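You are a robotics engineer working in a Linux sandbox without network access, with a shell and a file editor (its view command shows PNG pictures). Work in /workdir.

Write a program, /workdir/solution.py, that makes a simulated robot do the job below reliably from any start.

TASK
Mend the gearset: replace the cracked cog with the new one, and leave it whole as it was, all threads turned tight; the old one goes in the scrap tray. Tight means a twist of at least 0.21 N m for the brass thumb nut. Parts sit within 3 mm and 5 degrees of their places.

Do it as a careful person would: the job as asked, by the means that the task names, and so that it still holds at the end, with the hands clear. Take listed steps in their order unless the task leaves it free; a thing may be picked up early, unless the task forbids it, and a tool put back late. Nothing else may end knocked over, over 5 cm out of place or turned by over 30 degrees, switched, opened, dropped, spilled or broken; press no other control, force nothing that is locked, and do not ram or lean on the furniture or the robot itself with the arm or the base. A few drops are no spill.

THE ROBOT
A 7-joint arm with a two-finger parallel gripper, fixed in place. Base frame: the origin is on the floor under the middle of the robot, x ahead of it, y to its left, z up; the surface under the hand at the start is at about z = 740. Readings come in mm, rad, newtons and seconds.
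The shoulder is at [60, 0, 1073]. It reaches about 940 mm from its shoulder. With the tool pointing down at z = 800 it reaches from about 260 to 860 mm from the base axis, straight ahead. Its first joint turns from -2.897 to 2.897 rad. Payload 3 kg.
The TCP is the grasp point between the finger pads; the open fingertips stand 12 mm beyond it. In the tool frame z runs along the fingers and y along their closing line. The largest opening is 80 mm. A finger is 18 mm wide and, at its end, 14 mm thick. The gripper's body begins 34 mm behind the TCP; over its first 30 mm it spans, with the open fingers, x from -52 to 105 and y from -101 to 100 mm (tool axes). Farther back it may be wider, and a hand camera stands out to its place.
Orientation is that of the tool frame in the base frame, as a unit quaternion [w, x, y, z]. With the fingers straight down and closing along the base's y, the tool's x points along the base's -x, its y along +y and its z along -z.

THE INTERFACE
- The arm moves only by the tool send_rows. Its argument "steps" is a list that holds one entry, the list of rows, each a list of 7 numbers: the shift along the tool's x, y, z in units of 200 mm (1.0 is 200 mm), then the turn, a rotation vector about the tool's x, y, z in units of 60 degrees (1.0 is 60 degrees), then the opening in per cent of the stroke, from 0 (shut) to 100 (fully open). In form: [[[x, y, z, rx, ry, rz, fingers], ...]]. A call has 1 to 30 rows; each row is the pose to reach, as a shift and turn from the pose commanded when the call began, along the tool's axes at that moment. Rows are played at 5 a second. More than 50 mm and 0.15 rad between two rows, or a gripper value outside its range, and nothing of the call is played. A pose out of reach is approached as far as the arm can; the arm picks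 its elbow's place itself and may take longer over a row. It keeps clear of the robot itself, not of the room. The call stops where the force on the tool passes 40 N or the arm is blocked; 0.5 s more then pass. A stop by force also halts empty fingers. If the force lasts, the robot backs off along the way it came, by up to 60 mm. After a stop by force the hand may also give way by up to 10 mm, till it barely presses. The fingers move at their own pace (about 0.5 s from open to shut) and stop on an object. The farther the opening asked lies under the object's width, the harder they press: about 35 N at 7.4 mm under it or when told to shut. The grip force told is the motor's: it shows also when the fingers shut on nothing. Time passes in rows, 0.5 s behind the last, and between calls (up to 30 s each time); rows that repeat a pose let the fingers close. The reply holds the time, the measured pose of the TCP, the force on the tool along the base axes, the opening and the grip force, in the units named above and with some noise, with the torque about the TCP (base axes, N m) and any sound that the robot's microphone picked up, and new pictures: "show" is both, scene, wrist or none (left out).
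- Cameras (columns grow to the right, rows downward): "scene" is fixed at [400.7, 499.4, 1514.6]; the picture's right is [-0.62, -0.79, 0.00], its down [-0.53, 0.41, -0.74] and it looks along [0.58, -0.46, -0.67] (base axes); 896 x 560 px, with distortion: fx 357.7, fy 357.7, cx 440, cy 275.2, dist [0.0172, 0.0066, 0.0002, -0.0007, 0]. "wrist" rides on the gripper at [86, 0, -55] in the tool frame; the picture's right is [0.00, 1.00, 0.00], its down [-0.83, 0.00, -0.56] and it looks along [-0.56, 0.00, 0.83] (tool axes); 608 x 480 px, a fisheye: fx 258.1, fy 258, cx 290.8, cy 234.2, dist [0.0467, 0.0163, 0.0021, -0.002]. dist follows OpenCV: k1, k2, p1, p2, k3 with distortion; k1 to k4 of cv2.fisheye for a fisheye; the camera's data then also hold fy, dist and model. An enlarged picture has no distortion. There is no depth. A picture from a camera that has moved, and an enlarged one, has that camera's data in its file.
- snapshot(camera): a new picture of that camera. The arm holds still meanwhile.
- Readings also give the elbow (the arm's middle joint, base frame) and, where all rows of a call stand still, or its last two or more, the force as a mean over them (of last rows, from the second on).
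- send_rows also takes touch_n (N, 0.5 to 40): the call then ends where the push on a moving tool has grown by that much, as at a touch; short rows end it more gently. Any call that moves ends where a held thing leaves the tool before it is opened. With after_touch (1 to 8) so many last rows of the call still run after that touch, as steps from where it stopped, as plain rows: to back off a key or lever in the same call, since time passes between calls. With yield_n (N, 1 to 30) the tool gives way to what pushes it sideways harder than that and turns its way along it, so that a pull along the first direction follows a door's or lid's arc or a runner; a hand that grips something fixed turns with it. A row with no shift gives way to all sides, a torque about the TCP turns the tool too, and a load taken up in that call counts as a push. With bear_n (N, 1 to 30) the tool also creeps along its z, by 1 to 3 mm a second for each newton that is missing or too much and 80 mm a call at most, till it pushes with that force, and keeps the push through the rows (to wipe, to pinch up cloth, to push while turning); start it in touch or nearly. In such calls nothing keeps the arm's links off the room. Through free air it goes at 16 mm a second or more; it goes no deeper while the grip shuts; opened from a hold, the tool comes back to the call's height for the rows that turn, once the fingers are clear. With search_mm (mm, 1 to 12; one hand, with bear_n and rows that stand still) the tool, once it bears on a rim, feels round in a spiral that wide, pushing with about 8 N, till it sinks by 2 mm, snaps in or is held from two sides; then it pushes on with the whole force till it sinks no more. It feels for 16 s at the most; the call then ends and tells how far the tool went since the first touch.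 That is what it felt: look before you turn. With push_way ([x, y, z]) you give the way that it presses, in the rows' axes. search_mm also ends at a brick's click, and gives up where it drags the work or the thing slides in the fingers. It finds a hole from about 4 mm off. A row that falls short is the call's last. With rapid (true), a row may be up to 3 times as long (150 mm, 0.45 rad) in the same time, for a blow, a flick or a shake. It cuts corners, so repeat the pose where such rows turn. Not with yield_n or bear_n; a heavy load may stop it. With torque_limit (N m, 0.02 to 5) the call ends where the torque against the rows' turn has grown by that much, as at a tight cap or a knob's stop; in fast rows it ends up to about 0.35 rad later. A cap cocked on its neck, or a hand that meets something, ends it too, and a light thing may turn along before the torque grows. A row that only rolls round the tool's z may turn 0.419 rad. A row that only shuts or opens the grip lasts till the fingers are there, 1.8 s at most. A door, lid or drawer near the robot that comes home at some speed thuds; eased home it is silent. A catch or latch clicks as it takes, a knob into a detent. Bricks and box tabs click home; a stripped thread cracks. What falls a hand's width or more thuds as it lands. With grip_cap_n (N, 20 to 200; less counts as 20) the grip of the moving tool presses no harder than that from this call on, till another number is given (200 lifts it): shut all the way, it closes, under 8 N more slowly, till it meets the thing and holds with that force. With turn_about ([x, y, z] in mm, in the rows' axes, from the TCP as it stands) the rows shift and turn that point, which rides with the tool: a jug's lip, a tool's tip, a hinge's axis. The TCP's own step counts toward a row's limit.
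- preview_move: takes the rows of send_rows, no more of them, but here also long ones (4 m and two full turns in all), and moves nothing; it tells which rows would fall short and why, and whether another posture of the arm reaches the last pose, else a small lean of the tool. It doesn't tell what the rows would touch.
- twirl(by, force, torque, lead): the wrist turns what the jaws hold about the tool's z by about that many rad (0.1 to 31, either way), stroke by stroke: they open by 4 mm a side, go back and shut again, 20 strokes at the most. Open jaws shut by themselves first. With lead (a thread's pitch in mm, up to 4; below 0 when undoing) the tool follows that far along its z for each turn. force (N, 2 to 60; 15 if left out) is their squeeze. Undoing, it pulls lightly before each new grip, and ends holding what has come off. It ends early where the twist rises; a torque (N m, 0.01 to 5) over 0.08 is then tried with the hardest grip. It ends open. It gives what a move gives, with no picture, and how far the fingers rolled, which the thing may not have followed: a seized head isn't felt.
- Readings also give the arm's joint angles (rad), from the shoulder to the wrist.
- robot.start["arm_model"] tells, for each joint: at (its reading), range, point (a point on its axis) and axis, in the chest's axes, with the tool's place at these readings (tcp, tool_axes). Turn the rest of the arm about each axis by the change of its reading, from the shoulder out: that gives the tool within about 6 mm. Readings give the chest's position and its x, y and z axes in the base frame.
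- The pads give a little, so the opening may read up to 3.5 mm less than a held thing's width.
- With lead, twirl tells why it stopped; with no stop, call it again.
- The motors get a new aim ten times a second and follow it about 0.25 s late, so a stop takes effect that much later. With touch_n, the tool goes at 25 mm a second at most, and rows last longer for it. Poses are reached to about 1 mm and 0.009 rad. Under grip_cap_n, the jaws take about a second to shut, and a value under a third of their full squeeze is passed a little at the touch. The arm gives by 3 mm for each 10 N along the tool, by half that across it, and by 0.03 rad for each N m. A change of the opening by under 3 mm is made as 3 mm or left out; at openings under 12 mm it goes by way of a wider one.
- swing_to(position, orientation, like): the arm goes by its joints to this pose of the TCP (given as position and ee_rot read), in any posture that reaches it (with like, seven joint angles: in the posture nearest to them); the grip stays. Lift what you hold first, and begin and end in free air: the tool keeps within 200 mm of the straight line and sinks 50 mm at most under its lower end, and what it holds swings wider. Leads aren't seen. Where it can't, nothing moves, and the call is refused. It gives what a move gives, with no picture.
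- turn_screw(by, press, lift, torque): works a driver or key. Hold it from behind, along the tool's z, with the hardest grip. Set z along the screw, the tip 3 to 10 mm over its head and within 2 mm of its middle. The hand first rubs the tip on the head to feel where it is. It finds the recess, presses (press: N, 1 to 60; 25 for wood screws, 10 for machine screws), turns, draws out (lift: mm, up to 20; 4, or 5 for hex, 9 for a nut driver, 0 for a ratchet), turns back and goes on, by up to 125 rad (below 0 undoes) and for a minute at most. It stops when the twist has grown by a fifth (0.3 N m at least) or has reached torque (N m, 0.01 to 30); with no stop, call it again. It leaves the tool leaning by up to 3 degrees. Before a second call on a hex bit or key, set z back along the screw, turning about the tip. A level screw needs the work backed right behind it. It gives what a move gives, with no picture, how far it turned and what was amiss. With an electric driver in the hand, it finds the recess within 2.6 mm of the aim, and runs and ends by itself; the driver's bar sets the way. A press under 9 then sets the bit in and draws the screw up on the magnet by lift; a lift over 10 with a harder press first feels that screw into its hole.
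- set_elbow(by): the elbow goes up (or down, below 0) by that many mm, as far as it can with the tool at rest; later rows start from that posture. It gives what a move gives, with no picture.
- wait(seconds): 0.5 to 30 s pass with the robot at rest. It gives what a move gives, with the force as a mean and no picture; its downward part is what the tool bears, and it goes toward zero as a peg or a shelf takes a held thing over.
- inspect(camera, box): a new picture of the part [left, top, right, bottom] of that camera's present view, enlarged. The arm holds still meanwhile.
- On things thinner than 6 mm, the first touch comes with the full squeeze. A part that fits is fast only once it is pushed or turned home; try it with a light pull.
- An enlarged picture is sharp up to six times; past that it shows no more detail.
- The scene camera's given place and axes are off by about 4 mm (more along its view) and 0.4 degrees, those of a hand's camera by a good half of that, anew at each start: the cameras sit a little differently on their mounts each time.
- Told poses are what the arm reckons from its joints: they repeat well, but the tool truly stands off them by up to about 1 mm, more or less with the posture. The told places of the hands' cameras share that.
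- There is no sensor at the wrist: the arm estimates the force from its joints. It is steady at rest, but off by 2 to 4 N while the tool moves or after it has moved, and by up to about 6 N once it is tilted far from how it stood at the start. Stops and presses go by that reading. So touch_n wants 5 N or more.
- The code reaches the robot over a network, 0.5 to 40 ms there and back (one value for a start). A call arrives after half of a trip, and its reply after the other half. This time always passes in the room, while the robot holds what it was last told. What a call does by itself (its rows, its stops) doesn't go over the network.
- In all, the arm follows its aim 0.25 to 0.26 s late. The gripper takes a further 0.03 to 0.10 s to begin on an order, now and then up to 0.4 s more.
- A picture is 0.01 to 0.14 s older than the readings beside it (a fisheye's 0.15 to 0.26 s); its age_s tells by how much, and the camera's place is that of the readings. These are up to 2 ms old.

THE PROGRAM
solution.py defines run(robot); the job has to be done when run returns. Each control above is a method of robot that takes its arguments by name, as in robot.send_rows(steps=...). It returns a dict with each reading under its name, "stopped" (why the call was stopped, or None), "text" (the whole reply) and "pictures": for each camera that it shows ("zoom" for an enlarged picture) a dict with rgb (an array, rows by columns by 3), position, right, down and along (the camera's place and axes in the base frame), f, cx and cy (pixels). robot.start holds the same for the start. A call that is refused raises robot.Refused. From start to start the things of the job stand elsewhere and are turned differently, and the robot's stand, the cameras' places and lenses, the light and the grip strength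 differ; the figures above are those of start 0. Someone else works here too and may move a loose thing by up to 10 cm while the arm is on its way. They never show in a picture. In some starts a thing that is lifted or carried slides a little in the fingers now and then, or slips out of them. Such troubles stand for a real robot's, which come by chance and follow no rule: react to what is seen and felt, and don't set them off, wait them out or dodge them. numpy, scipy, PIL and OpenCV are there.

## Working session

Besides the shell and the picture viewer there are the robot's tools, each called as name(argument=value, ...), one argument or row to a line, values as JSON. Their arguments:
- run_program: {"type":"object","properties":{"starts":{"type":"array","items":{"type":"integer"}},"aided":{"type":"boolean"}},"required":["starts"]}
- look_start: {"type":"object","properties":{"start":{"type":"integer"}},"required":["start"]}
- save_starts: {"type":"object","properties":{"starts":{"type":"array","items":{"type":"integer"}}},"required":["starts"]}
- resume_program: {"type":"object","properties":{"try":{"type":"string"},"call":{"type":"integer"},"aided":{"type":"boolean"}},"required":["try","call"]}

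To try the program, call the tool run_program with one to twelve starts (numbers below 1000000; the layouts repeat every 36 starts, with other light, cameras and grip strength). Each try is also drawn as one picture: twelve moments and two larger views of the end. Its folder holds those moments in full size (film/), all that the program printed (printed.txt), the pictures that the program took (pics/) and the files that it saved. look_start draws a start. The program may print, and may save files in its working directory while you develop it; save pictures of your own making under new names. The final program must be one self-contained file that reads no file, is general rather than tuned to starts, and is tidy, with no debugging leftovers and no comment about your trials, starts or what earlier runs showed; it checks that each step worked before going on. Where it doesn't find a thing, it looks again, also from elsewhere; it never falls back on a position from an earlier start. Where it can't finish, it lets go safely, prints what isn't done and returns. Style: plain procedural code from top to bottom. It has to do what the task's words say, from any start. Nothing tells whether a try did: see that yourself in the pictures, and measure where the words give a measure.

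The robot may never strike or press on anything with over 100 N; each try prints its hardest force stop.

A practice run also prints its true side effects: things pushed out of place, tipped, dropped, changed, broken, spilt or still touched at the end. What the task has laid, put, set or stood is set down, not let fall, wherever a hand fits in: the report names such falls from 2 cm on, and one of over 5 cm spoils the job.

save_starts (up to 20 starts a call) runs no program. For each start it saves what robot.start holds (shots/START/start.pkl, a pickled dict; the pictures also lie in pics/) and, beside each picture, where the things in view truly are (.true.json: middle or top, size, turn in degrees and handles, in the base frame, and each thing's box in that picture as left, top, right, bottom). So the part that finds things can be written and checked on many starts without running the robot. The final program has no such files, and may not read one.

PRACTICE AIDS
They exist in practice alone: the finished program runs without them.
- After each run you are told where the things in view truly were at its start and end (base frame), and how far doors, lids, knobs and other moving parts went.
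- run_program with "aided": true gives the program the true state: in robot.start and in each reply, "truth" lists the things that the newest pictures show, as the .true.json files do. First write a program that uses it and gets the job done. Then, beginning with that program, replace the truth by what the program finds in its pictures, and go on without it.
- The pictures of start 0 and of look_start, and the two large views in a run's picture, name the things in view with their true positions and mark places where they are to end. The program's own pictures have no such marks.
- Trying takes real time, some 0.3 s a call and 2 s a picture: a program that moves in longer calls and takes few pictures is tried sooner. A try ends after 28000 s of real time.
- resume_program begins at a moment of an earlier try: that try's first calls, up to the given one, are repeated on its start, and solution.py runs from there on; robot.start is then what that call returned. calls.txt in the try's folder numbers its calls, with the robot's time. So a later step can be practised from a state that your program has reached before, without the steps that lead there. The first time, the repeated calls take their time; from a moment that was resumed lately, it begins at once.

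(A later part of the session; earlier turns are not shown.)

```bash
cd /workdir && cat src/p4.py
```

```text
# ---------------------------------------------------------------- finding parts

def seat(job, xy, z):
    return job.gearset @ pose([*xy, z])


def add_part(job, name, kind, where, known=True):
    part = SimpleNamespace(name=name, kind=kind, pose=where, known=known, fell=False,
                           grip=None, blocked=[], skew=0)
    job.parts.append(part)
    return part


def others(job, part):
    return [other for other in job.parts if other is not part and other is not job.held and other.known]


def on_table(part):
    return abs(part.pose[2, 3] - TABLE) < 0.1 and tilt_of(part.pose) < 0.1


def sightings(job, part, view):
    """Where the patches that could be the part would lie on the table, the likeliest first."""
    mask, taken = own_colour(part.kind, view, others(job, part))
    patches = blobs(view, binary_fill_holes(mask & ~taken), TABLE + part.kind.height / 2)
    top = job.spots[job.room > 0]
    middles = [middle for middle, width in patches
               if 0.9 < width / part.kind.radius < 3.1 and not behind_leaflet(job.leaflet, view.pose[:3, 3], middle)
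               and np.linalg.norm(top - middle, axis=1).min() < 130
               and np.linalg.norm(middle[:2] - SHOULDER[:2]) < 950]
    return sorted(middles, key=lambda middle: np.linalg.norm(middle - part.pose[:3, 3]))[:4]


def fit_on_table(job, part, view, guess):
    kind = part.kind
    where, agreement = fit_part(kind, [view], upright(guess, TABLE, yaw_of(part.pose)),
                                [20, 20, 0, 0, 0, 0 if kind is GUARD else 180], others(job, part))
    if kind is GUARD:
        where, ears_seen = turn_guard_to_ears(view, where)
        agreement *= ears_seen
    return where, agreement


def sight(job, part):
    """Look for a part that stands on the table, at or near its place, from where the hand is."""
    view = look(job)
    for guess in [part.pose[:3, 3]] + sightings(job, part, view)[:2]:
        where, agreement = fit_on_table(job, part, view, guess)
        if agreement > 0.7 and np.linalg.norm(where[:2, 3] - guess[:2]) > 3:
            where, agreement = fit_on_table(job, part, view, where[:3, 3])
        if agreement > 0.8:
            part.pose = where
            return True
    part.known = False
    return False


def spot_part(job, part, views):
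    """The upright pose, on the table or above it, that agrees best with the views."""
    kind = part.kind
    seen = [(view.pose[:3, 3], middle) for view in views for middle in sightings(job, part, view)]
    middles = [middle for _, middle in seen]
    for (eye, middle), (other_eye, other_middle) in combinations(seen, 2):
        ways = np.c_[middle - eye, other_eye - other_middle]
        share = np.linalg.lstsq(ways, other_eye - eye, rcond=None)[0]
        point = eye + share[0] * ways[:, 0]
        if np.linalg.norm(ways @ share - other_eye + eye) < 10 and TABLE < point[2] < SHAFT_TOP + 30:
            middles.insert(0, point)
    fits = [(part.pose, 0.0)]
    for i, middle in enumerate(middles):
        if all(np.linalg.norm(middle - earlier) > 10 for earlier in middles[:i]):
            showing = [view for view in views if not behind_leaflet(job.leaflet, view.pose[:3, 3], middle)]
            guess = upright(middle, middle[2] - kind.height / 2, yaw_of(part.pose))
            fits.append(fit_part(kind, showing, guess, [20, 20, 5, 0, 0, 180 * (kind is TRAY)], others(job, part)))
    return max(fits, key=lambda fit: fit[1])


def views_round(job, place, height, turns, back=0):
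    """Pictures of a place from several sides, from the given height above it or as low as there is room."""
    views = []
    for turn in sorted(turns, key=lambda turn: abs(bearing(place) + turn - job.state[5])):
        yaw = bearing(place) + turn
        for z in np.arange(place[2] + height, HIGH + 1, 20):
            state = level_state(place - back * spin(yaw)[:, 0], z, yaw, 770)
            if clearance(obstacles(job), state, 80) > 10:
                break
        travel(job, state)
        views.append(look(job))
    return views


def overview(job):
    """Pictures of the whole table from high above it."""
    out = job.gearset[:2, 3] - SHOULDER[:2]
    views = []
    go(job, np.r_[level_state(job.state, HIGH, 0, 760)[:3], 0, 0, job.state[5]])
    for side, yaw in ((0, 0), (27, 180), (0, 180), (-27, 180)):
        place = SHOULDER[:2] + spin(side)[:2, :2] @ out
        go(job, level_state(place, HIGH, bearing(place) + yaw, 690))
        views.append(look(job))
    return views


def in_tray(job, where):
    return job.tray.known and (np.abs(placed(np.linalg.inv(job.tray.pose), where[:3, 3])) < [56, 46, 40]).all()


def doubt(job, kind, where):
    """How unlikely a pose is for hanging over, or sinking into, the surfaces that could bear the part."""
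    beyond = np.max(np.abs(placed(np.linalg.inv(job.gearset), where[:3, 3])[:2]) - BASE.half)
    levels = [PLATE, GEAR_TOP, NUT_SEAT] if beyond < 8 else []
    if beyond > -max(kind.half):
        levels.append(TABLE + 4 if kind is not TRAY and in_tray(job, where) else TABLE)
    gaps = lowest(kind, where) - np.array(levels)
    return 0.012 * min(np.abs(gaps).min(), 5) + 0.02 * max(0, -gaps.max() - 3)


def examine(job, part, views, guess):
    """The part's pose however it may lie, and how well that agrees with the views."""
    kind = part.kind
    middle, turning = placed(guess, [0, 0, kind.height / 2]), 0 if kind is GUARD else 180

    def refined(where):
        return fit_part(kind, views, where, [10, 10, 10, 20, 20, turning], others(job, part))

    def merit(fit):
        return fit[1] - doubt(job, kind, fit[0])

    tips = [(0, 0)] + [(180, 0)] * (kind in (COG, NUT))
    tips += [(tip, side) for tip in (45, 90, 130) for side in range(0, 360, 45)
             if kind in (COG, NUT) or (kind is KNOB and tip <= 90)]
    fits = []
    for tip, side in tips:
        lying = spin(tip, spin(side)[:, 0]) @ spin(yaw_of(guess))
        fits.append(refined(pose(middle, lying) @ pose([0, 0, -kind.height / 2])))
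        if len(fits) >= 2 and max(map(merit, fits[:2])) > 0.92:
            break
    standing = fit_part(kind, views, upright(middle, TABLE, yaw_of(guess)), [20, 20, 0, 0, 0, turning],
                        others(job, part))
    return max([standing] + [refined(where) for where, _ in sorted(fits, key=merit)[-3:]], key=merit)


def settled(job, kind, where):
    """A measured pose put right by what is possible: the guard's wide rim stays above the table, and a part
    that is all but upright stands on the table, or on its pin, stud or shaft, if it is that close."""
    if kind is KNOB and tilt_of(where) > 90:
        where = turned(where @ pose([0, 0, KNOB.height]), 180, (1, 0, 0))
    while kind is GUARD and tilt_of(where) > 2 and lowest(kind, where) < TABLE:
        where = pose(where[:3, 3], spin(-1, spin(heading(where[:2, 2]))[:, 1]) @ where[:3, :3])
    if tilt_of(where) >= 10:
        return where
    for axle in PINS if kind is COG else STUDS if kind is NUT else [(0, 0)]:
        if apart(where, seat(job, axle, 0)) < 5:
            return upright(seat(job, axle, 0)[:2, 3], where[2, 3], yaw_of(where))
    return upright(where[:2, 3], TABLE if abs(where[2, 3] - TABLE) < 3 else where[2, 3], yaw_of(where))


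def spot_on_table(job, part, views):
    """Learn from the views where a part stands on the table. Gives whether they show it."""
    where, agreement = spot_part(job, part, views)
    if agreement > 0.6:
        part.pose, part.known = upright(where[:3, 3], TABLE, yaw_of(where)), True
    return agreement > 0.6


def search(job, part):
    """Find a part that has slipped or been moved: near its last place first, then on the whole table."""
    job.opening = 0 if job.held else 80
    for wide in (False, True, True):
        views = overview(job) if wide else views_round(job, np.r_[part.pose[:2, 3], TABLE], 170, (-60, 60))
        where, agreement = spot_part(job, part, views)
        if agreement < 0.4:
            continue
        part.pose = where
        if part is not job.tray and apart(where, job.tray.pose) < 160:
            spot_on_table(job, job.tray, views)
        turns, part.skew = np.array([-60, 60, 180]) - part.skew, (part.skew + 40) % 120
        views = views_round(job, where[:3, 3], 80 + 50 * (part.kind in (GUARD, TRAY)), turns, 30)
        where, agreement = examine(job, part, views, where)
        if agreement > 0.65:
            part.pose, part.known = settled(job, part.kind, where), True
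            return
    raise Stuck(f"the {part.name} cannot be found")


# ---------------------------------------------------------------- taking and putting down

def roomiest(job, part, options, opening):
    """Of the options (tool pose, cost, anything), the state and last entry of the one that is
    in reach and has the best balance of room and cost. None if none will do."""
    low, tall = obstacles(job, part)
    best, best_cost = None, np.inf
    for tool, cost, extra in sorted(options, key=lambda option: option[1]):
        if cost - 20 > best_cost:
            break
        state = state_of(tool, bearing(tool[:3, 3]) + 45)
        cost += 0.015 * abs(state[5] - job.state[5]) + 0.03 * max(0, abs(state[5] - bearing(state) - 45) - 110)
        if reachable(state) and reachable(raised(state, HOVER)):
            room = clearance((low[low[:, 2] > state[2] - 12.5], tall), state, opening)
            if room > 1 and cost - min(room, 20) < best_cost:
                best, best_cost = (state, extra), cost - min(room, 20)
    return best


def rim_grasps(part, grip_z, from_above):
    """Tool poses in the part's frame that close on its rim, each with its cost: from above its top,
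    or from any side, best so that the hand can then turn it upright."""
    kind = part.kind
    if 8 < tilt_of(part.pose) < 172:
        turns = heading(part.pose[2, :2]) + np.arange(0, 360, 30 if from_above else 180)
    else:
        turns = (90, 270) if kind is GUARD else range(0, 360, 36 if kind is KNOB else 10)
    for turn in turns:
        for pitch in range(-32, 49, 4) if from_above else range(-178, 180, 4):
            grasp = turned(pose([0, 0, grip_z], spin(turn) @ DOWN), pitch, (0, 1, 0))
            grasp[2, 3] += from_above * (tip_depth(grasp, 0) - 12)
            lean = lean_of(part.pose @ grasp)
            cost = 3 * abs(pitch) + lean if from_above else 4 * max(0, pitch - 46, -pitch - 22) + 0.3 * lean
            yield grasp, cost


def face_grasps(part):
    """Tool poses in the part's frame that close on its top and its underside, each with its cost."""
    for turn in range(0, 360, 10):
        for side in (-90, 90):
            grasp = pose([0, 0, part.kind.height / 2], spin(turn) @ spin(side, (1, 0, 0)))
            yield grasp, lean_of(part.pose @ grasp)


def plan_grasp(job, part):
    """Choose the grip and the opening, not along a line that was blocked: if need be a shallow or a narrow grip,
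    or one with the very fingertips. Gives the state from which to take the part and the tool's pose in the
    part's frame, or None."""
    kind, ground = part.kind, lowest(part.kind, part.pose)
    (top_width, top_z), (side_width, side_z) = kind.grips[0], kind.grips[-1]
    ways = [(top_width, 3, list(rim_grasps(part, top_z, True))),
            (side_width, 20, list(rim_grasps(part, side_z, False)))]
    if tilt_of(part.pose) >= 35:
        ways = ways[::-1] + [(kind.height, 6, list(face_grasps(part)))]
    up, inward = np.array([0, 0, 1]), -spin(bearing(part.pose[:3, 3]))[:, 0]
    manners = [(16, 0, part.blocked), (16, 6.5 * up, part.blocked), (8, 0, part.blocked), (16, 0, part.blocked[2:])]
    if not reachable(level_state(part.pose[:3, 3], ground, bearing(part.pose[:3, 3]), 1000)):
        manners += [(16, short * inward, []) for short in (5, 8, 11)]
    for (spare, shift, shunned), (width, most_rise, grasps) in product(manners, ways):
        options = []
        for grasp, cost in grasps:
            tool = part.pose @ grasp
            rise = ground + tip_depth(tool, width + spare) + 1.2 - tool[2, 3]
            if lean_of(tool) < 52 and rise < most_rise and all(abs(tool[:3, 1] @ line) < 0.94 for line in shunned):
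                tool[:3, 3] += max(rise, 0) * up + shift
                cost += 4 * (tool[:3, 1] @ job.tool[:3, 1] < 0.98)
                options.append((tool, cost, np.linalg.inv(part.pose) @ tool))
        best = roomiest(job, part, options, width + spare)
        if best:
            part.grip, job.opening = width, width + spare
            return best


def plan_shove(job, part):
    """The first and last state of a push with the shut fingertips that brings the part to more room."""
    kind, things = part.kind, obstacles(job, part)
    middle, ground = placed(part.pose, [0, 0, kind.height / 2]), lowest(kind, part.pose)
    walls = np.vstack(things)
    walls = walls[walls[:, 2] > ground + 3, :2]
    pushes = []
    for way in circle(1, 0, 24):
        track = middle[:2] + np.outer([0, 10, 20, 30, 40], way[:2])
        room = cdist(track, walls).min(1)
        if room.min() > min(room[0] - 1.5, kind.span):
            pushes.append((max(0, np.linalg.norm(track[-1] - SHOULDER[:2]) - 760) - room[-1], way))
    heights = [] if kind is GUARD else np.arange(3, min(25, 2 * (middle[2] - ground) - 5), 7)
    for _, way in sorted(pushes, key=lambda push: push[0]):
        for lean, height, yaw in product((0, 15, -15, 30, 45), heights, (0, 180, 90, 270)):
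            tool = leaning_tool(middle - (kind.span + 17) * way, lean, heading(way) - bearing(middle) + yaw)
            tool[2, 3] = ground + height + tip_depth(tool, 0)
            start = state_of(tool, bearing(middle) + 45)
            states = [raised(start, HOVER), start] + between(start, start + np.r_[50 * way, 0, 0, 0], 17, 1)
            if all(reachable(state) and clearance(things, state, 0) > 1 for state in states):
                return start, states[-1]
    raise Trouble(f"the hand cannot get at the {part.name}")


def shove(job, part):
    part.known, part.blocked = False, []
    start, end = plan_shove(job, part)
    set_fingers(job, 0)
    travel(job, raised(start, HOVER))
    if lower(job, start) < 2.5:
        play(job, between(job.state, end, 2.5, 3), touch_n=10)
    go(job, raised(job.state, HOVER))


def reach_for(job, part):
    """Bring the open fingers round the part, following it if it has moved."""
    for _ in range(6):
        if not part.known:
            search(job, part)
        plan = plan_grasp(job, part)
        if plan is None:
            shove(job, part)
            continue
        state, grasp = plan
        travel(job, raised(state, HOVER))
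        if on_table(part) and not sight(job, part):
            continue
        seen = state_of(part.pose @ grasp, state[5])
        if np.abs(seen - state).max() > 10 or not reachable(seen, 1):
            continue
        go(job, raised(seen, 30))
        short = lower(job, seen)
        if short < 6:
            if short > 2:
                go(job, raised(job.state, 1))
            return
        part.blocked.append(job.tool[:3, 1])
        part.known = False
        go(job, raised(job.state, HOVER))
    raise Trouble(f"the fingers did not get round the {part.name}")


def hold(job, part):
    """Shut the fingers on the part, which draws it to their middle."""
    set_fingers(job, 0)
    if abs(job.width - part.grip) > 3.5:
        part.known = False
        raise Trouble(f"the fingers did not get hold of the {part.name}")
    job.in_hand = np.linalg.inv(job.tool) @ part.pose
    job.in_hand[1, 3] -= placed(job.in_hand, [0, 0, part.kind.height / 2])[1]
    job.held, part.known, part.fell, part.blocked = part, True, False, []


def check_grip(job):
    """Look how far the part that hangs in the fingers has slid down and, if a cog, turned, and allow for that."""
    part = job.held
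    if lean_of(job.in_hand) > 35:
        return
    view = look(job)
    seen, agreement = fit_part(part.kind, [view], part.pose, [0, 0, 8, 0, 0, 0], held=True)
    if agreement > 0.75:
        if part.kind is COG:
            seen[:3, :3] = fit_part(COG, [view], seen, [1, 1, 8, 0, 0, 180], held=True)[0][:3, :3]
        part.pose, job.in_hand = seen, np.linalg.inv(job.tool) @ seen


def lift(job, by):
    goal = raised(job.state, by)
    if play(job, between(job.state, goal, 6, 3))["stopped"] and job.state[2] < goal[2] - 6:
        raise Trouble(f"the {job.held.name} does not come free")


def take(job, part):
    reach_for(job, part)
    hold(job, part)
    lift(job, 20 if lowest(part.kind, part.pose) < TABLE + 3 else np.clip(SHAFT_TOP + 8 - part.pose[2, 3], 20, HOVER))


def let_go(job, where):
    """Open the fingers from the part, which then stands at the given pose, and rise from it."""
    part, job.held = job.held, None
    part.pose = where
    set_fingers(job, part.grip + 14)
    go(job, raised(job.state, HOVER))


def parking(job, part, reserved=()):
    """A bare place on the table, near the part and in easy reach, with room for it and the hand:
    for a part that has fallen over, best one where the hand can lean both ways."""
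    room, fallen = job.room, tilt_of(part.pose) >= 35
    taken = [(other.pose[:3, 3], np.hypot(*other.kind.half) if other.kind is TRAY else max(other.kind.half))
             for other in others(job, part) if other.kind is not BASE]
    for place, radius in taken + list(reserved):
        room = np.minimum(room, np.linalg.norm(job.spots[:, :2] - place[:2], axis=1) - radius)
    spare = room - max(part.kind.half)
    least, ample = (0, 25) if part.kind is GUARD else (12 if fallen else 25, 55)
    out = np.linalg.norm(job.spots[:, :2] - SHOULDER[:2], axis=1)
    cost = (np.linalg.norm(job.spots[:, :2] - part.pose[:2, 3], axis=1) + 5 * np.maximum(0, ample - spare)
            + 2 * np.maximum(0, np.abs(out - 550) - (30 if fallen else 160)))
    order = [i for i in np.argsort(cost) if spare[i] > least and 330 < out[i] < 785]
    things = obstacles(job, part)
    width, grip_z = part.kind.grips[0]
    for choosy, spot in product((True, False), job.spots[order]):
        if choosy and fallen:
            level = tool_pose(level_state(spot, TABLE + 30, bearing(spot)))
            leaning = [state_of(turned(level, pitch, (0, 1, 0)), bearing(spot)) for pitch in (-26, 50)]
            if not all(reachable(raised(state, HOVER)) and clearance(things, state, 60) > 12 for state in leaning):
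                continue
        states = [level_state(spot, TABLE + grip_z, yaw) for yaw in range(0, 360, 45)]
        if sum(clearance(things, state, width + 16) > 15 for state in states) >= (4 if choosy else 2):
            return spot
    raise Stuck(f"there is no room to put the {part.name} down")


def resting_poses(job, place, z):
    """Options for setting the held part down at a place, as upright as the hand can turn it."""
    part, options = job.held, []
    for lean, yaw in product(range(-52, 49, 4), range(0, 360, 15)):
        tool = leaning_tool(place, lean, yaw)
        where = tool @ job.in_hand
        middle = placed(where, [0, 0, part.kind.height / 2])
        tool[:3, 3] += np.r_[place[:2] - middle[:2], z - lowest(part.kind, where)]
        if tool[2, 3] - tip_depth(tool, part.grip + 14) > z + 0.5:
            options.append((tool, 4 * tilt_of(where) + 0.3 * abs(lean), tool @ job.in_hand))
    return options


def hover_over(job, options, height):
    """Carry the held part over the best of the options. Gives the state that puts it there, and its pose then."""
    best = roomiest(job, job.held, options, job.held.grip + 14)
    if best is None:
        raise Trouble(f"the hand has no room to put the {job.held.name} there")
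    state, where = best
    travel(job, raised(state, height))
    check_grip(job)
    return state_of(where @ np.linalg.inv(job.in_hand), state[5]), where


def set_down(job, state, z):
    """Lower the held part till it touches down at height z, and let it go."""
    part = job.held
    go(job, raised(state, 22))
    if not -8 < lower(job, raised(state, -10), 6) - 10 < 8 + 0.1 * part.kind.half[0]:
        go(job, raised(state, 35))
        raise Trouble(f"the {part.name} did not touch down where it should")
    part.known = tilt_of(part.pose) < 8
    let_go(job, upright(part.pose[:3, 3], z, yaw_of(part.pose)))


def park(job, reserved=()):
    """Set the held part down on the table, and look where it stands."""
    part, reserved = job.held, list(reserved)
    for _ in range(4):
        spot = parking(job, part, reserved)
        try:
            set_down(job, hover_over(job, resting_poses(job, spot, TABLE), 35)[0], TABLE)
        except Trouble:
            if not job.held:
                raise
            reserved.append((spot, 30))
            continue
        if part.known:
            sight(job, part)
        return
    raise Stuck(f"the {part.name} cannot be put down")


def persist(job, step, *args):
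    """Do a step, and after a slip or a miss free the hand and do it again."""
    for _ in range(10):
        try:
            if job.held:
                park(job)
            return step(job, *args)
        except Trouble as trouble:
            print(f"Again: {trouble}.")
            back_off(job)
    raise Stuck("a step went wrong too often")


def back_off(job):
    try:
        if not job.held:
            set_fingers(job, min(80, job.width + 12))
        go(job, raised(job.state, np.clip(SHAFT_TOP + 45 - job.state[2], 0, HOVER + 20)))
    except Trouble as trouble:
        print(f"While backing off, {trouble}.")
```

```bash
cd /workdir && cat src/p5.py; cat src/dev.py; cat tmp/lg.sh
```

```text
# ---------------------------------------------------------------- the gearset's steps

def find_gearset(job):
    hints = [spot_gearset(make_view(picture)) for picture in job.robot.start["pictures"].values()]
    places = [hint[:2, 3] for hint in hints if hint is not None]
    places += [SHOULDER[:2] + 600 * spin(side)[:2, 0] for side in (0, 35, 70, 105, 50, 0, -35, -70, -105)]
    go(job, raised(job.state, max(0, HIGH - job.state[2])))
    for place in places:
        go(job, level_state(place, HIGH, bearing(place), 690))
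        gearset = spot_gearset(look(job))
        if gearset is not None:
            return gearset
    raise Stuck("the gearset cannot be found")


def survey(job):
    """Learn where everything stands, and how the hand's camera truly sits."""
    job.gearset, job.parts = find_gearset(job), []
    high = overview(job)
    job.leaflet = spot_leaflet(high, job.gearset)
    close = []
    for skew in (0, 35):
        stands = [level_state(placed(job.gearset, [x, 0, 0]), TABLE + z, yaw_of(job.gearset) + yaw + skew, 798)
                  for x, z, yaw in ((104, 165, 180), (0, 190, 90), (-104, 165, 0), (0, 145, 270))]
        for state in sorted(stands, key=lambda state: -state[5]):
            travel(job, state)
            close.append(look(job))
        job.gearset, job.mount, agreeing = calibrate(close, job.gearset)
        if agreeing >= 14:
            break
    else:
        raise Trouble("the gearset cannot be measured")
    for view in high:
        view.pose = view.told @ job.mount
    job.leaflet = spot_leaflet(high + close, job.gearset)
    job.spots, job.room = free_table(high, job.gearset, job.leaflet)

    add_part(job, "base", BASE, seat(job, (0, 0), TABLE))
    add_part(job, "sun gear", SUN, seat(job, (0, 0), PLATE))
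    job.cogs = [add_part(job, "cog", COG, seat(job, pin, PLATE)) for pin in PINS]
    job.guard = add_part(job, "guard", GUARD, seat(job, (0, 0), GUARD_SEAT))
    job.nuts = [add_part(job, "nut", NUT, seat(job, stud, NUT_SEAT)) for stud in STUDS]
    job.knob_seat = fit_part(KNOB, close, seat(job, (0, 0), KNOB_SEAT), [0, 0, 0, 0, 0, 180])[0]
    job.knob = add_part(job, "knob", KNOB, job.knob_seat)
    job.tray = add_part(job, "scrap tray", TRAY, seat(job, (0, 0), TABLE), known=False)
    job.new_cog = add_part(job, "new cog", COG, seat(job, (0, 0), TABLE), known=False)
    for part in (job.tray, job.new_cog):
        if not spot_on_table(job, part, high):
            search(job, part)


def stand_on_table(job, part, reserved=()):
    """Bring a part to stand on the table, turning it up in stages if it has fallen over."""
    for _ in range(7):
        if not part.known:
            search(job, part)
        if on_table(part):
            return
        if part.kind is NUT and stud_under(job, part) is not None:
            unscrew(job, part)
        else:
            take(job, part)
        park(job, reserved)
    raise Trouble(f"the {part.name} does not stand on the table")


def take_off(job, part):
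    """Take a part off the gearset, leaving room on the table for the guard."""
    stand_on_table(job, part, [] if part is job.guard else [(parking(job, job.guard), max(GUARD.half))])


def stud_under(job, nut):
    for stud in STUDS:
        if apart(nut.pose, seat(job, stud, 0)) < 4 and tilt_of(nut.pose) < 12:
            return seat(job, stud, NUT_SEAT)


def twirl(job, stud, **how):
    """Strokes on the nut between the fingers. Unless it has come off, the open hand then stands
    straight and level with it again. Gives why the strokes stopped."""
    height = job.state[2]
    reply = note(job, job.robot.twirl(force=30, lead=PITCH if how["by"] > 0 else -PITCH, **how))
    why = reply["stopped"] or ""
    if "come off" not in why:
        height -= reply.get("fingers rolled", 0) * PITCH / (2 * np.pi)
        open_round_nut(job, stud, height)
    return why


def open_round_nut(job, stud, height):
    width, grip_z = NUT.grips[0]
    if job.width < width + 5:
        set_fingers(job, width + 15)
    job.opening = width + 15
    height = np.clip(height, NUT_SEAT + grip_z, STUD_TOP + grip_z - 2)
    go(job, np.r_[stud[:2, 3], height, 0, 0, bearing(stud[:3, 3]) + 90])


def tighten(job, stud):
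    """Turn the nut with the hardest grip. Gives whether it withstood the twist three times running."""
    withstood = 0
    for _ in range(6):
        set_fingers(job, 0)
        gripped = abs(job.width - NUT.grips[0][0]) < 3
        stroke = between(job.state, job.state - [0, 0, 0, 0, 0, 84], 1, 4)
        why = play(job, stroke, torque_limit=TWIST)["stopped"] or ""
        withstood = withstood + 1 if gripped and "torque" in why else 0
        open_round_nut(job, stud, job.state[2])
        if withstood == 3:
            return True
    return False


def unscrew(job, nut):
    """Turn the nut off its stud and lift it clear."""
    stud = stud_under(job, nut)
    nut.pose = upright(stud[:3, 3], nut.pose[2, 3], 0)
    reach_for(job, nut)
    nut.known = False
    for minute in range(6):
        free = "come off" in twirl(job, stud, by=-31)
        if not free and minute < 2:
            continue
        nut.pose = upright(job.state, job.state[2] - NUT.grips[0][1], 0)
        hold(job, nut)
        if not free:
            play(job, between(job.state, job.state + [0, 0, 1.5, 0, 0, 90], 1, 8))
        if not play(job, between(job.state, raised(job.state, 15), 3, 3), touch_n=12)["stopped"]:
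            return
        job.held = None
        open_round_nut(job, stud, job.state[2])
    raise Trouble("the nut is still on its thread")


def view_of_cogs(job, yaw):
    """A picture with the camera straight over the open gearset."""
    state = level_state(job.gearset[:3, 3], SHAFT_TOP + 45, yaw)
    travel(job, level_state(job.gearset[:3, 3] - 86 * tool_pose(state)[:3, 0], state[2], state[5]))
    return look(job)


def find_cracked_cog(job):
    """Tell the cracked cog by its white marks, and note how the teeth of all three stand."""
    for turn in (180, 120, 60):
        view = view_of_cogs(job, bearing(job.gearset[:3, 3]) + turn)
        teal, light = colour_mask(view, "teal").astype(np.float32), grey(view)
        faces = np.vstack([circle(r, z, 48) for r, z in ((7, 32), (8.5, 32), (10, 32), (14.5, 16), (16.5, 16))])
        white = []
        for cog in job.cogs:
            on_cog = sample(view, teal, placed(cog.pose, faces))
            shade = sample(view, light, placed(cog.pose, faces))
            white.append(np.mean((on_cog < 0.5) & (shade > 1.3 * np.median(shade))) if on_cog.mean() > 0.4 else np.nan)
        order = np.argsort(white)
        if np.isfinite(white).all() and white[order[2]] > 2 * white[order[1]] + 0.04:
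            break
    else:
        raise Stuck("none of the cogs shows as cracked")
    phases = [yaw_of(fit_part(COG, [view], cog.pose, [1, 1, 0, 0, 0, 180], others(job, cog))[0]) for cog in job.cogs]
    phase = np.angle(np.exp(2j * np.pi * np.array(phases) / COG.period).sum()) * COG.period / (2 * np.pi)
    for cog in job.cogs:
        cog.pose = upright(cog.pose[:3, 3], PLATE, phase)
    job.old_cog = job.cogs[order[2]]
    job.old_cog.name, job.cog_seat = "cracked cog", job.old_cog.pose


def scrap_old_cog(job):
    """Set the cracked cog down in the tray. One that has fallen, even into the tray, is first stood up if it can be."""
    cog, tray = job.old_cog, job.tray
    if not cog.known:
        search(job, cog)
    fell, cog.fell = cog.fell, False
    if in_tray(job, cog.pose) and not (fell and plan_grasp(job, cog)):
        return
    if fell and tilt_of(cog.pose) > 10:
        stand_on_table(job, cog)
    take(job, cog)
    for _ in range(4):
        if not tray.known:
            search(job, tray)
        options = [(tool, cost + 0.2 * np.hypot(x, y), where)
                   for x, y in ((0, 0), (-14, -9), (-14, 9), (14, -9), (14, 9))
                   for tool, cost, where in resting_poses(job, placed(tray.pose, [x, y, 0]), TABLE + 4)]
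        before = tray.pose
        state, _ = hover_over(job, options, 45)
        if not sight(job, tray):
            continue
        if apart(before, tray.pose) < 5 and abs(wrapped(yaw_of(before) - yaw_of(tray.pose), 180)) < 10:
            set_down(job, state, TABLE + 4)
            cog.pose, agreement = fit_part(COG, [look(job)], cog.pose, [10, 10, 0, 0, 0, 180])
            cog.known = agreement > 0.5
            if cog.known and in_tray(job, cog.pose):
                return
            break
    raise Trouble("the cracked cog is not in the tray")


def fetch(job, part):
    """Take a part from the table with the tool along its axis, if need be after moving it to a better place."""
    for _ in range(4):
        stand_on_table(job, part)
        take(job, part)
        if lean_of(job.in_hand) < 3 and tilt_of(part.pose) < 3 and abs(job.in_hand[2, 3] - part.kind.grips[0][1]) < 4:
            return
        park(job)
    raise Trouble(f"the {part.name} cannot be held straight")


def bring_to(job, where, first_contact):
    """Carry the held part over its seat and lower it till it bears. Gives the state that seats it."""
    kind = job.held.kind
    seats = [(turned(where, turn), 10 * (turn != 0 and kind in (KNOB, GUARD))) for turn in range(0, 360, kind.period)]
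    height = first_contact - where[2, 3]
    state, _ = hover_over(job, [(s @ np.linalg.inv(job.in_hand), cost, s) for s, cost in seats], height + 16)
    state[3:5] = 0
    go(job, raised(state, height + 4))
    lower(job, raised(state, -4))
    return state


def work_down(job, state, above):
    """Rock and feel the held part further down, if it has caught more than so far above its seat."""
    rock = 5 if job.held.kind is COG else 2.5 if job.held.kind is GUARD else 0
    for turn in (rock, 2.2 * rock, 0, 2.2 * rock):
        if job.state[2] - state[2] < above:
            return
        if turn:
            turns = turn * np.sin(np.linspace(0, 2 * np.pi, 21)[1:])
            play(job, [job.state + [0, 0, 0, 0, 0, turn] for turn in turns], bear_n=7)
        else:
            play(job, [job.state] * 3, bear_n=8, search_mm=4)
        lower(job, np.r_[job.state[:2], state[2] - 4, job.state[3:]], 8)
        if job.state[2] - state[2] >= above:
            hang = job.in_hand[2, 3]
            check_grip(job)
            state[2] += job.in_hand[2, 3] - hang
    if job.state[2] - state[2] >= above:
        lift(job, HOVER)
        raise Trouble(f"the {job.held.name} does not go down to its seat")


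def is_seated(job, part, where):
    """Look whether the part that was let go stands down on its seat."""
    kind = part.kind
    part.pose, agreement = fit_part(kind, [look(job)], where, [0.3, 0.3, 5, 0, 0, 0 if kind is GUARD else 180],
                                    others(job, part))
    part.known = agreement > 0.6 and -7 < part.pose[2, 3] - where[2, 3] < 4
    if part.known:
        part.pose = where
    return part.known


def put_on(job, part, where, first_contact):
    """Fit the cog or the guard."""
    fetch(job, part)
    work_down(job, bring_to(job, where, first_contact), 2.5)
    let_go(job, where)
    if not is_seated(job, part, where):
        raise Trouble(f"the {part.name} is not down on its seat")


def screw_on(job, nut, stud):
    """Start the nut on its stud and turn it down tight."""
    if not nut.known:
        search(job, nut)
    if stud_under(job, nut) is not None and apart(nut.pose, stud) < 4:
        nut.pose = upright(stud[:3, 3], nut.pose[2, 3], 0)
        reach_for(job, nut)
    else:
        fetch(job, nut)
        state = bring_to(job, stud, STUD_TOP)
        work_down(job, state, STUD_TOP - NUT_SEAT - 0.5)
        if job.state[2] - state[2] < 3:
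            lift(job, 25)
            raise Trouble("the nut missed its stud")
        job.held = None
    nut.known = False
    tight = any((twirl(job, stud, by=31, torque=0.2) or minute >= 2) and tighten(job, stud) for minute in range(5))
    go(job, raised(job.state, HOVER))
    down = is_seated(job, nut, stud)
    if tight and not down:
        nut.known = True
        unscrew(job, nut)
    if not (tight and down):
        raise Trouble("the nut is not down tight")


def press_on_knob(job):
    fetch(job, job.knob)
    state = bring_to(job, job.knob_seat, SHAFT_TOP)
    work_down(job, state, 5)
    for force in (24, 30):
        heard = play(job, [job.state] * 12, bear_n=force)["text"]
        if "snap" in heard or "click" in heard:
            break
    else:
        lift(job, 35)
        raise Trouble("the knob did not click")
    let_go(job, job.knob_seat)
    if not is_seated(job, job.knob, job.knob_seat):
        raise Trouble("the knob is not down on its seat")


def give_up(job):
    """Put down whatever is held, on a free place or else right below, and draw the hand away."""
    with suppress(Trouble, Stuck):
        if job.held:
            park(job)
    with suppress(Trouble):
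        if job.held:
            lower(job, raised(job.state, TABLE - job.state[2]))
            let_go(job, job.held.pose)
    back_off(job)


def run(robot):
    job = SimpleNamespace(robot=robot, mount=np.eye(4), opening=80, held=None, parts=[], leaflet=None)
    note(job, robot.start)
    steps = [
        ("find the gearset, the new cog and the tray", lambda: persist(job, survey)),
        ("pull off the knob", lambda: persist(job, take_off, job.knob)),
        ("undo the first nut", lambda: persist(job, take_off, job.nuts[0])),
        ("undo the second nut", lambda: persist(job, take_off, job.nuts[1])),
        ("lift off the guard", lambda: persist(job, take_off, job.guard)),
        ("tell which cog is cracked", lambda: persist(job, find_cracked_cog)),
        ("put the cracked cog in the scrap tray", lambda: persist(job, scrap_old_cog)),
        ("fit the new cog", lambda: persist(job, put_on, job.new_cog, job.cog_seat, PIN_TOP)),
        ("put the guard back", lambda: persist(job, put_on, job.guard, seat(job, (0, 0), GUARD_SEAT), SHAFT_TOP)),
        ("tighten the first nut", lambda: persist(job, screw_on, job.nuts[0], seat(job, STUDS[0], NUT_SEAT))),
        ("tighten the second nut", lambda: persist(job, screw_on, job.nuts[1], seat(job, STUDS[1], NUT_SEAT))),
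        ("press the knob on", lambda: persist(job, press_on_knob)),
    ]
    for done, (name, step) in enumerate(steps):
        try:
            step()
        except (Trouble, Stuck, robot.Refused) as reason:
            print(f"Stopped: {reason}. Not done: " + "; ".join(name for name, _ in steps[done:]) + ".")
            give_up(job)
            return
    with suppress(Trouble):
        go(job, level_state(job.state, HIGH, job.state[5], 690))
    print("The gearset is mended and the cracked cog is in the scrap tray.")


# ================= development harness
import time as _t, sys as _sys, traceback as _tb
np.set_printoptions(precision=1,suppress=True,linewidth=220)
_L=open('log.txt','w'); _N=[0]; _last={}
_print=print
def _log(*a): _print(*a,file=_L,flush=True)
def print(*a,**k):
    if not k: _log('PRINT',*a)
    _print(*a,**k)
def _true_arm(am,q):
    M=np.eye(4)
    for i in range(6):
        if i==4: W=placed(M,am['point'][4]); a=M[:3,:3]@am['axis'][4]
        if i==5: l=M[:3,:3]@am['axis'][5]
        p=np.array(am['point'][i]); R=spin(np.degrees(q[i]-am['at'][i]),am['axis'][i]); M=M@pose(p-R@p,R)
    return W+[0,0,1073]+ARM[:,:2]@[-a,l]
def _arm_note(am,r,T):
    b=_true_arm(am,r['joint angles']); m=arm_balls(T); o=f"q{np.round(r['joint angles'][:3],1).tolist()}".replace(' ','')+f" dev{np.linalg.norm(b-m,axis=1)[[1,6]].round().tolist()}"
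    if 'leaf' in _last:
        j=SimpleNamespace(gearset=np.eye(4),parts=[],held=None,leaflet=_last['leaf']); tall=obstacles(j)[1]
        o+=f" arm{(cdist(b,tall).min(1)-ARM[:,2]).min():.0f}/{(cdist(m,tall).min(1)-ARM[:,2]).min():.0f}"
    return o
def _note_truth(r):
    T=r['truth']; T=T['things'] if isinstance(T,dict) else T
    _last['truth']=[t for t in T if 'centre' in t]
    for t in _last['truth']:
        if t['name']=='leaflet' and (t['centre'],t['yaw'],t['tilt'])!=_last.get('lf'):
            _last['lf']=(t['centre'],t['yaw'],t['tilt']); _log('    LEAFLET',*_last['lf']); _last['leaf']=upright(t['centre'],0,t['yaw'])@pose([0,-96.5,0])
class _Robot:
    def __init__(s,r): s.r=r; s.start=r.start; s.Refused=r.Refused
    def __getattr__(s,n):
        f=getattr(s.r,n)
        def call(**k):
            _N[0]+=1; r=f(**k)
            if 'ee_rot' not in r:
                _log(f"#{_N[0]} {n}")
                if 'truth' in r: _note_truth(r)
                return r
            _last['r']=r
            if n=='wait' and k.get('seconds')==0.5: return r
            st=[fr.name for fr in _tb.extract_stack()[-7:-1] if fr.name not in('play','go','call','<lambda>','persist','run') and not fr.name.startswith('_')][-2:]
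            w,x,y,z=r['ee_rot']; T=pose(r['position'],Rotation.from_quat([x,y,z,w]).as_matrix())
            S=state_of(T,bearing(T[:3,3])-np.degrees(r['joint angles'][6]))
            kk={a:b for a,b in k.items() if a not in('steps','camera')}
            ex=[l for l in r['text'].split('\n') if l.startswith(('heard','fingers rolled','note'))]
            _log(f"#{_N[0]} t{r['time_s']:.0f} {'>'.join(st)} {n if n!='send_rows' else len(k['steps'][0])}",kk or '',S,'F',np.array(r['force']),f"Mz{r['moment'][2]:.2f} w{r['gripper_width']}"+(f" g{r['gripper_force']:.0f}" if r['gripper_force']>5 else ''),_arm_note(s.start['arm_model'],r,T) if 'arm_model' in s.start else '',(r['stopped'] or '')[:90],*ex)
            return r
        return call
_fit=fit_part
def fit_part(kind,views,guess,freedom,others=(),held=False):
    t=_t.process_time(); p,a=_fit(kind,views,guess,freedom,others,held)
    nm=[n for n in('COG','NUT','KNOB','GUARD','TRAY') if globals()[n] is kind][0]
    q=np.linalg.inv(views[0].tool)@p if held else p
    c=placed(p,[0,0,{'COG':16,'NUT':8,'KNOB':8,'GUARD':11.5,'TRAY':15}[nm]]); tr=''
    if _last.get('truth'):
        b=min(_last['truth'],key=lambda t:np.linalg.norm(c-t['centre'])+(0 if nm.lower() in t['name'] and 'gear' not in t['name'] else 1e3))
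        tr=f"err{c-b['centre']} dyaw{wrapped(yaw_of(p)-b['yaw'],kind.period):.1f} tilt{b['tilt']}"
        if held: tr+=f" TRUE{placed(np.linalg.inv(views[0].tool),b['centre'])}"
    _log(f"    fit {nm}{'/held' if held else ''} x{len(views)}",q[:3,3],f'tilt{tilt_of(q):.0f}/{heading(q[:2,2]):.0f}',f"yaw{yaw_of(q):.1f} a={a:.2f} {_t.process_time()-t:.1f}s",tr)
    return p,a
_cal=calibrate
def calibrate(v,g):
    G,m,n=_cal(v,g); _log('    cal',G[:2,3],round(yaw_of(G),2),m[:3,3],np.degrees(Rotation.from_matrix(m[:3,:3]).as_rotvec()).round(2).tolist(),n); return G,m,n
_ears=turn_guard_to_ears
def turn_guard_to_ears(v,w):
    p,ok=_ears(v,w); _log(f'    ears {yaw_of(w):.2f} -> {yaw_of(p):.2f}',ok); return p,ok
_run=run
def run(robot):
    try: _run(_Robot(robot))
    except Exception as e:
        _log(_tb.format_exc()); _print('CRASH',repr(e)[:150],[f'{f.name}:{f.lineno}' for f in _tb.extract_tb(e.__traceback__)[-3:]])
    _print('calls',_N[0],'sim',_last['r']['time_s'])
#!/bin/bash
# lg.sh run from to [width] [nfit]: compact log (runs of fit lines collapsed to the last nfit)
sed -n "$2,$3p" /workdir/runs/$1/log.txt | grep -v "snapshot$" | sed 's/F \[[^]]*\] Mz[-0-9.]*//; s/dev\[[^]]*\]//; s/arm[-0-9]*\/[-0-9]*//; s/q\[[^]]*\]//; s/stopped in row//; s/  */ /g' | grep -v "views_round>travel" | awk -v K=${5:-1} '/^ fit/{b[n++]=$0;next}{for(i=(n>K?n-K:0);i<n;i++)print b[i];n=0;print}END{for(i=(n>K?n-K:0);i<n;i++)print b[i]}' | cut -c1-${4:-140}
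```

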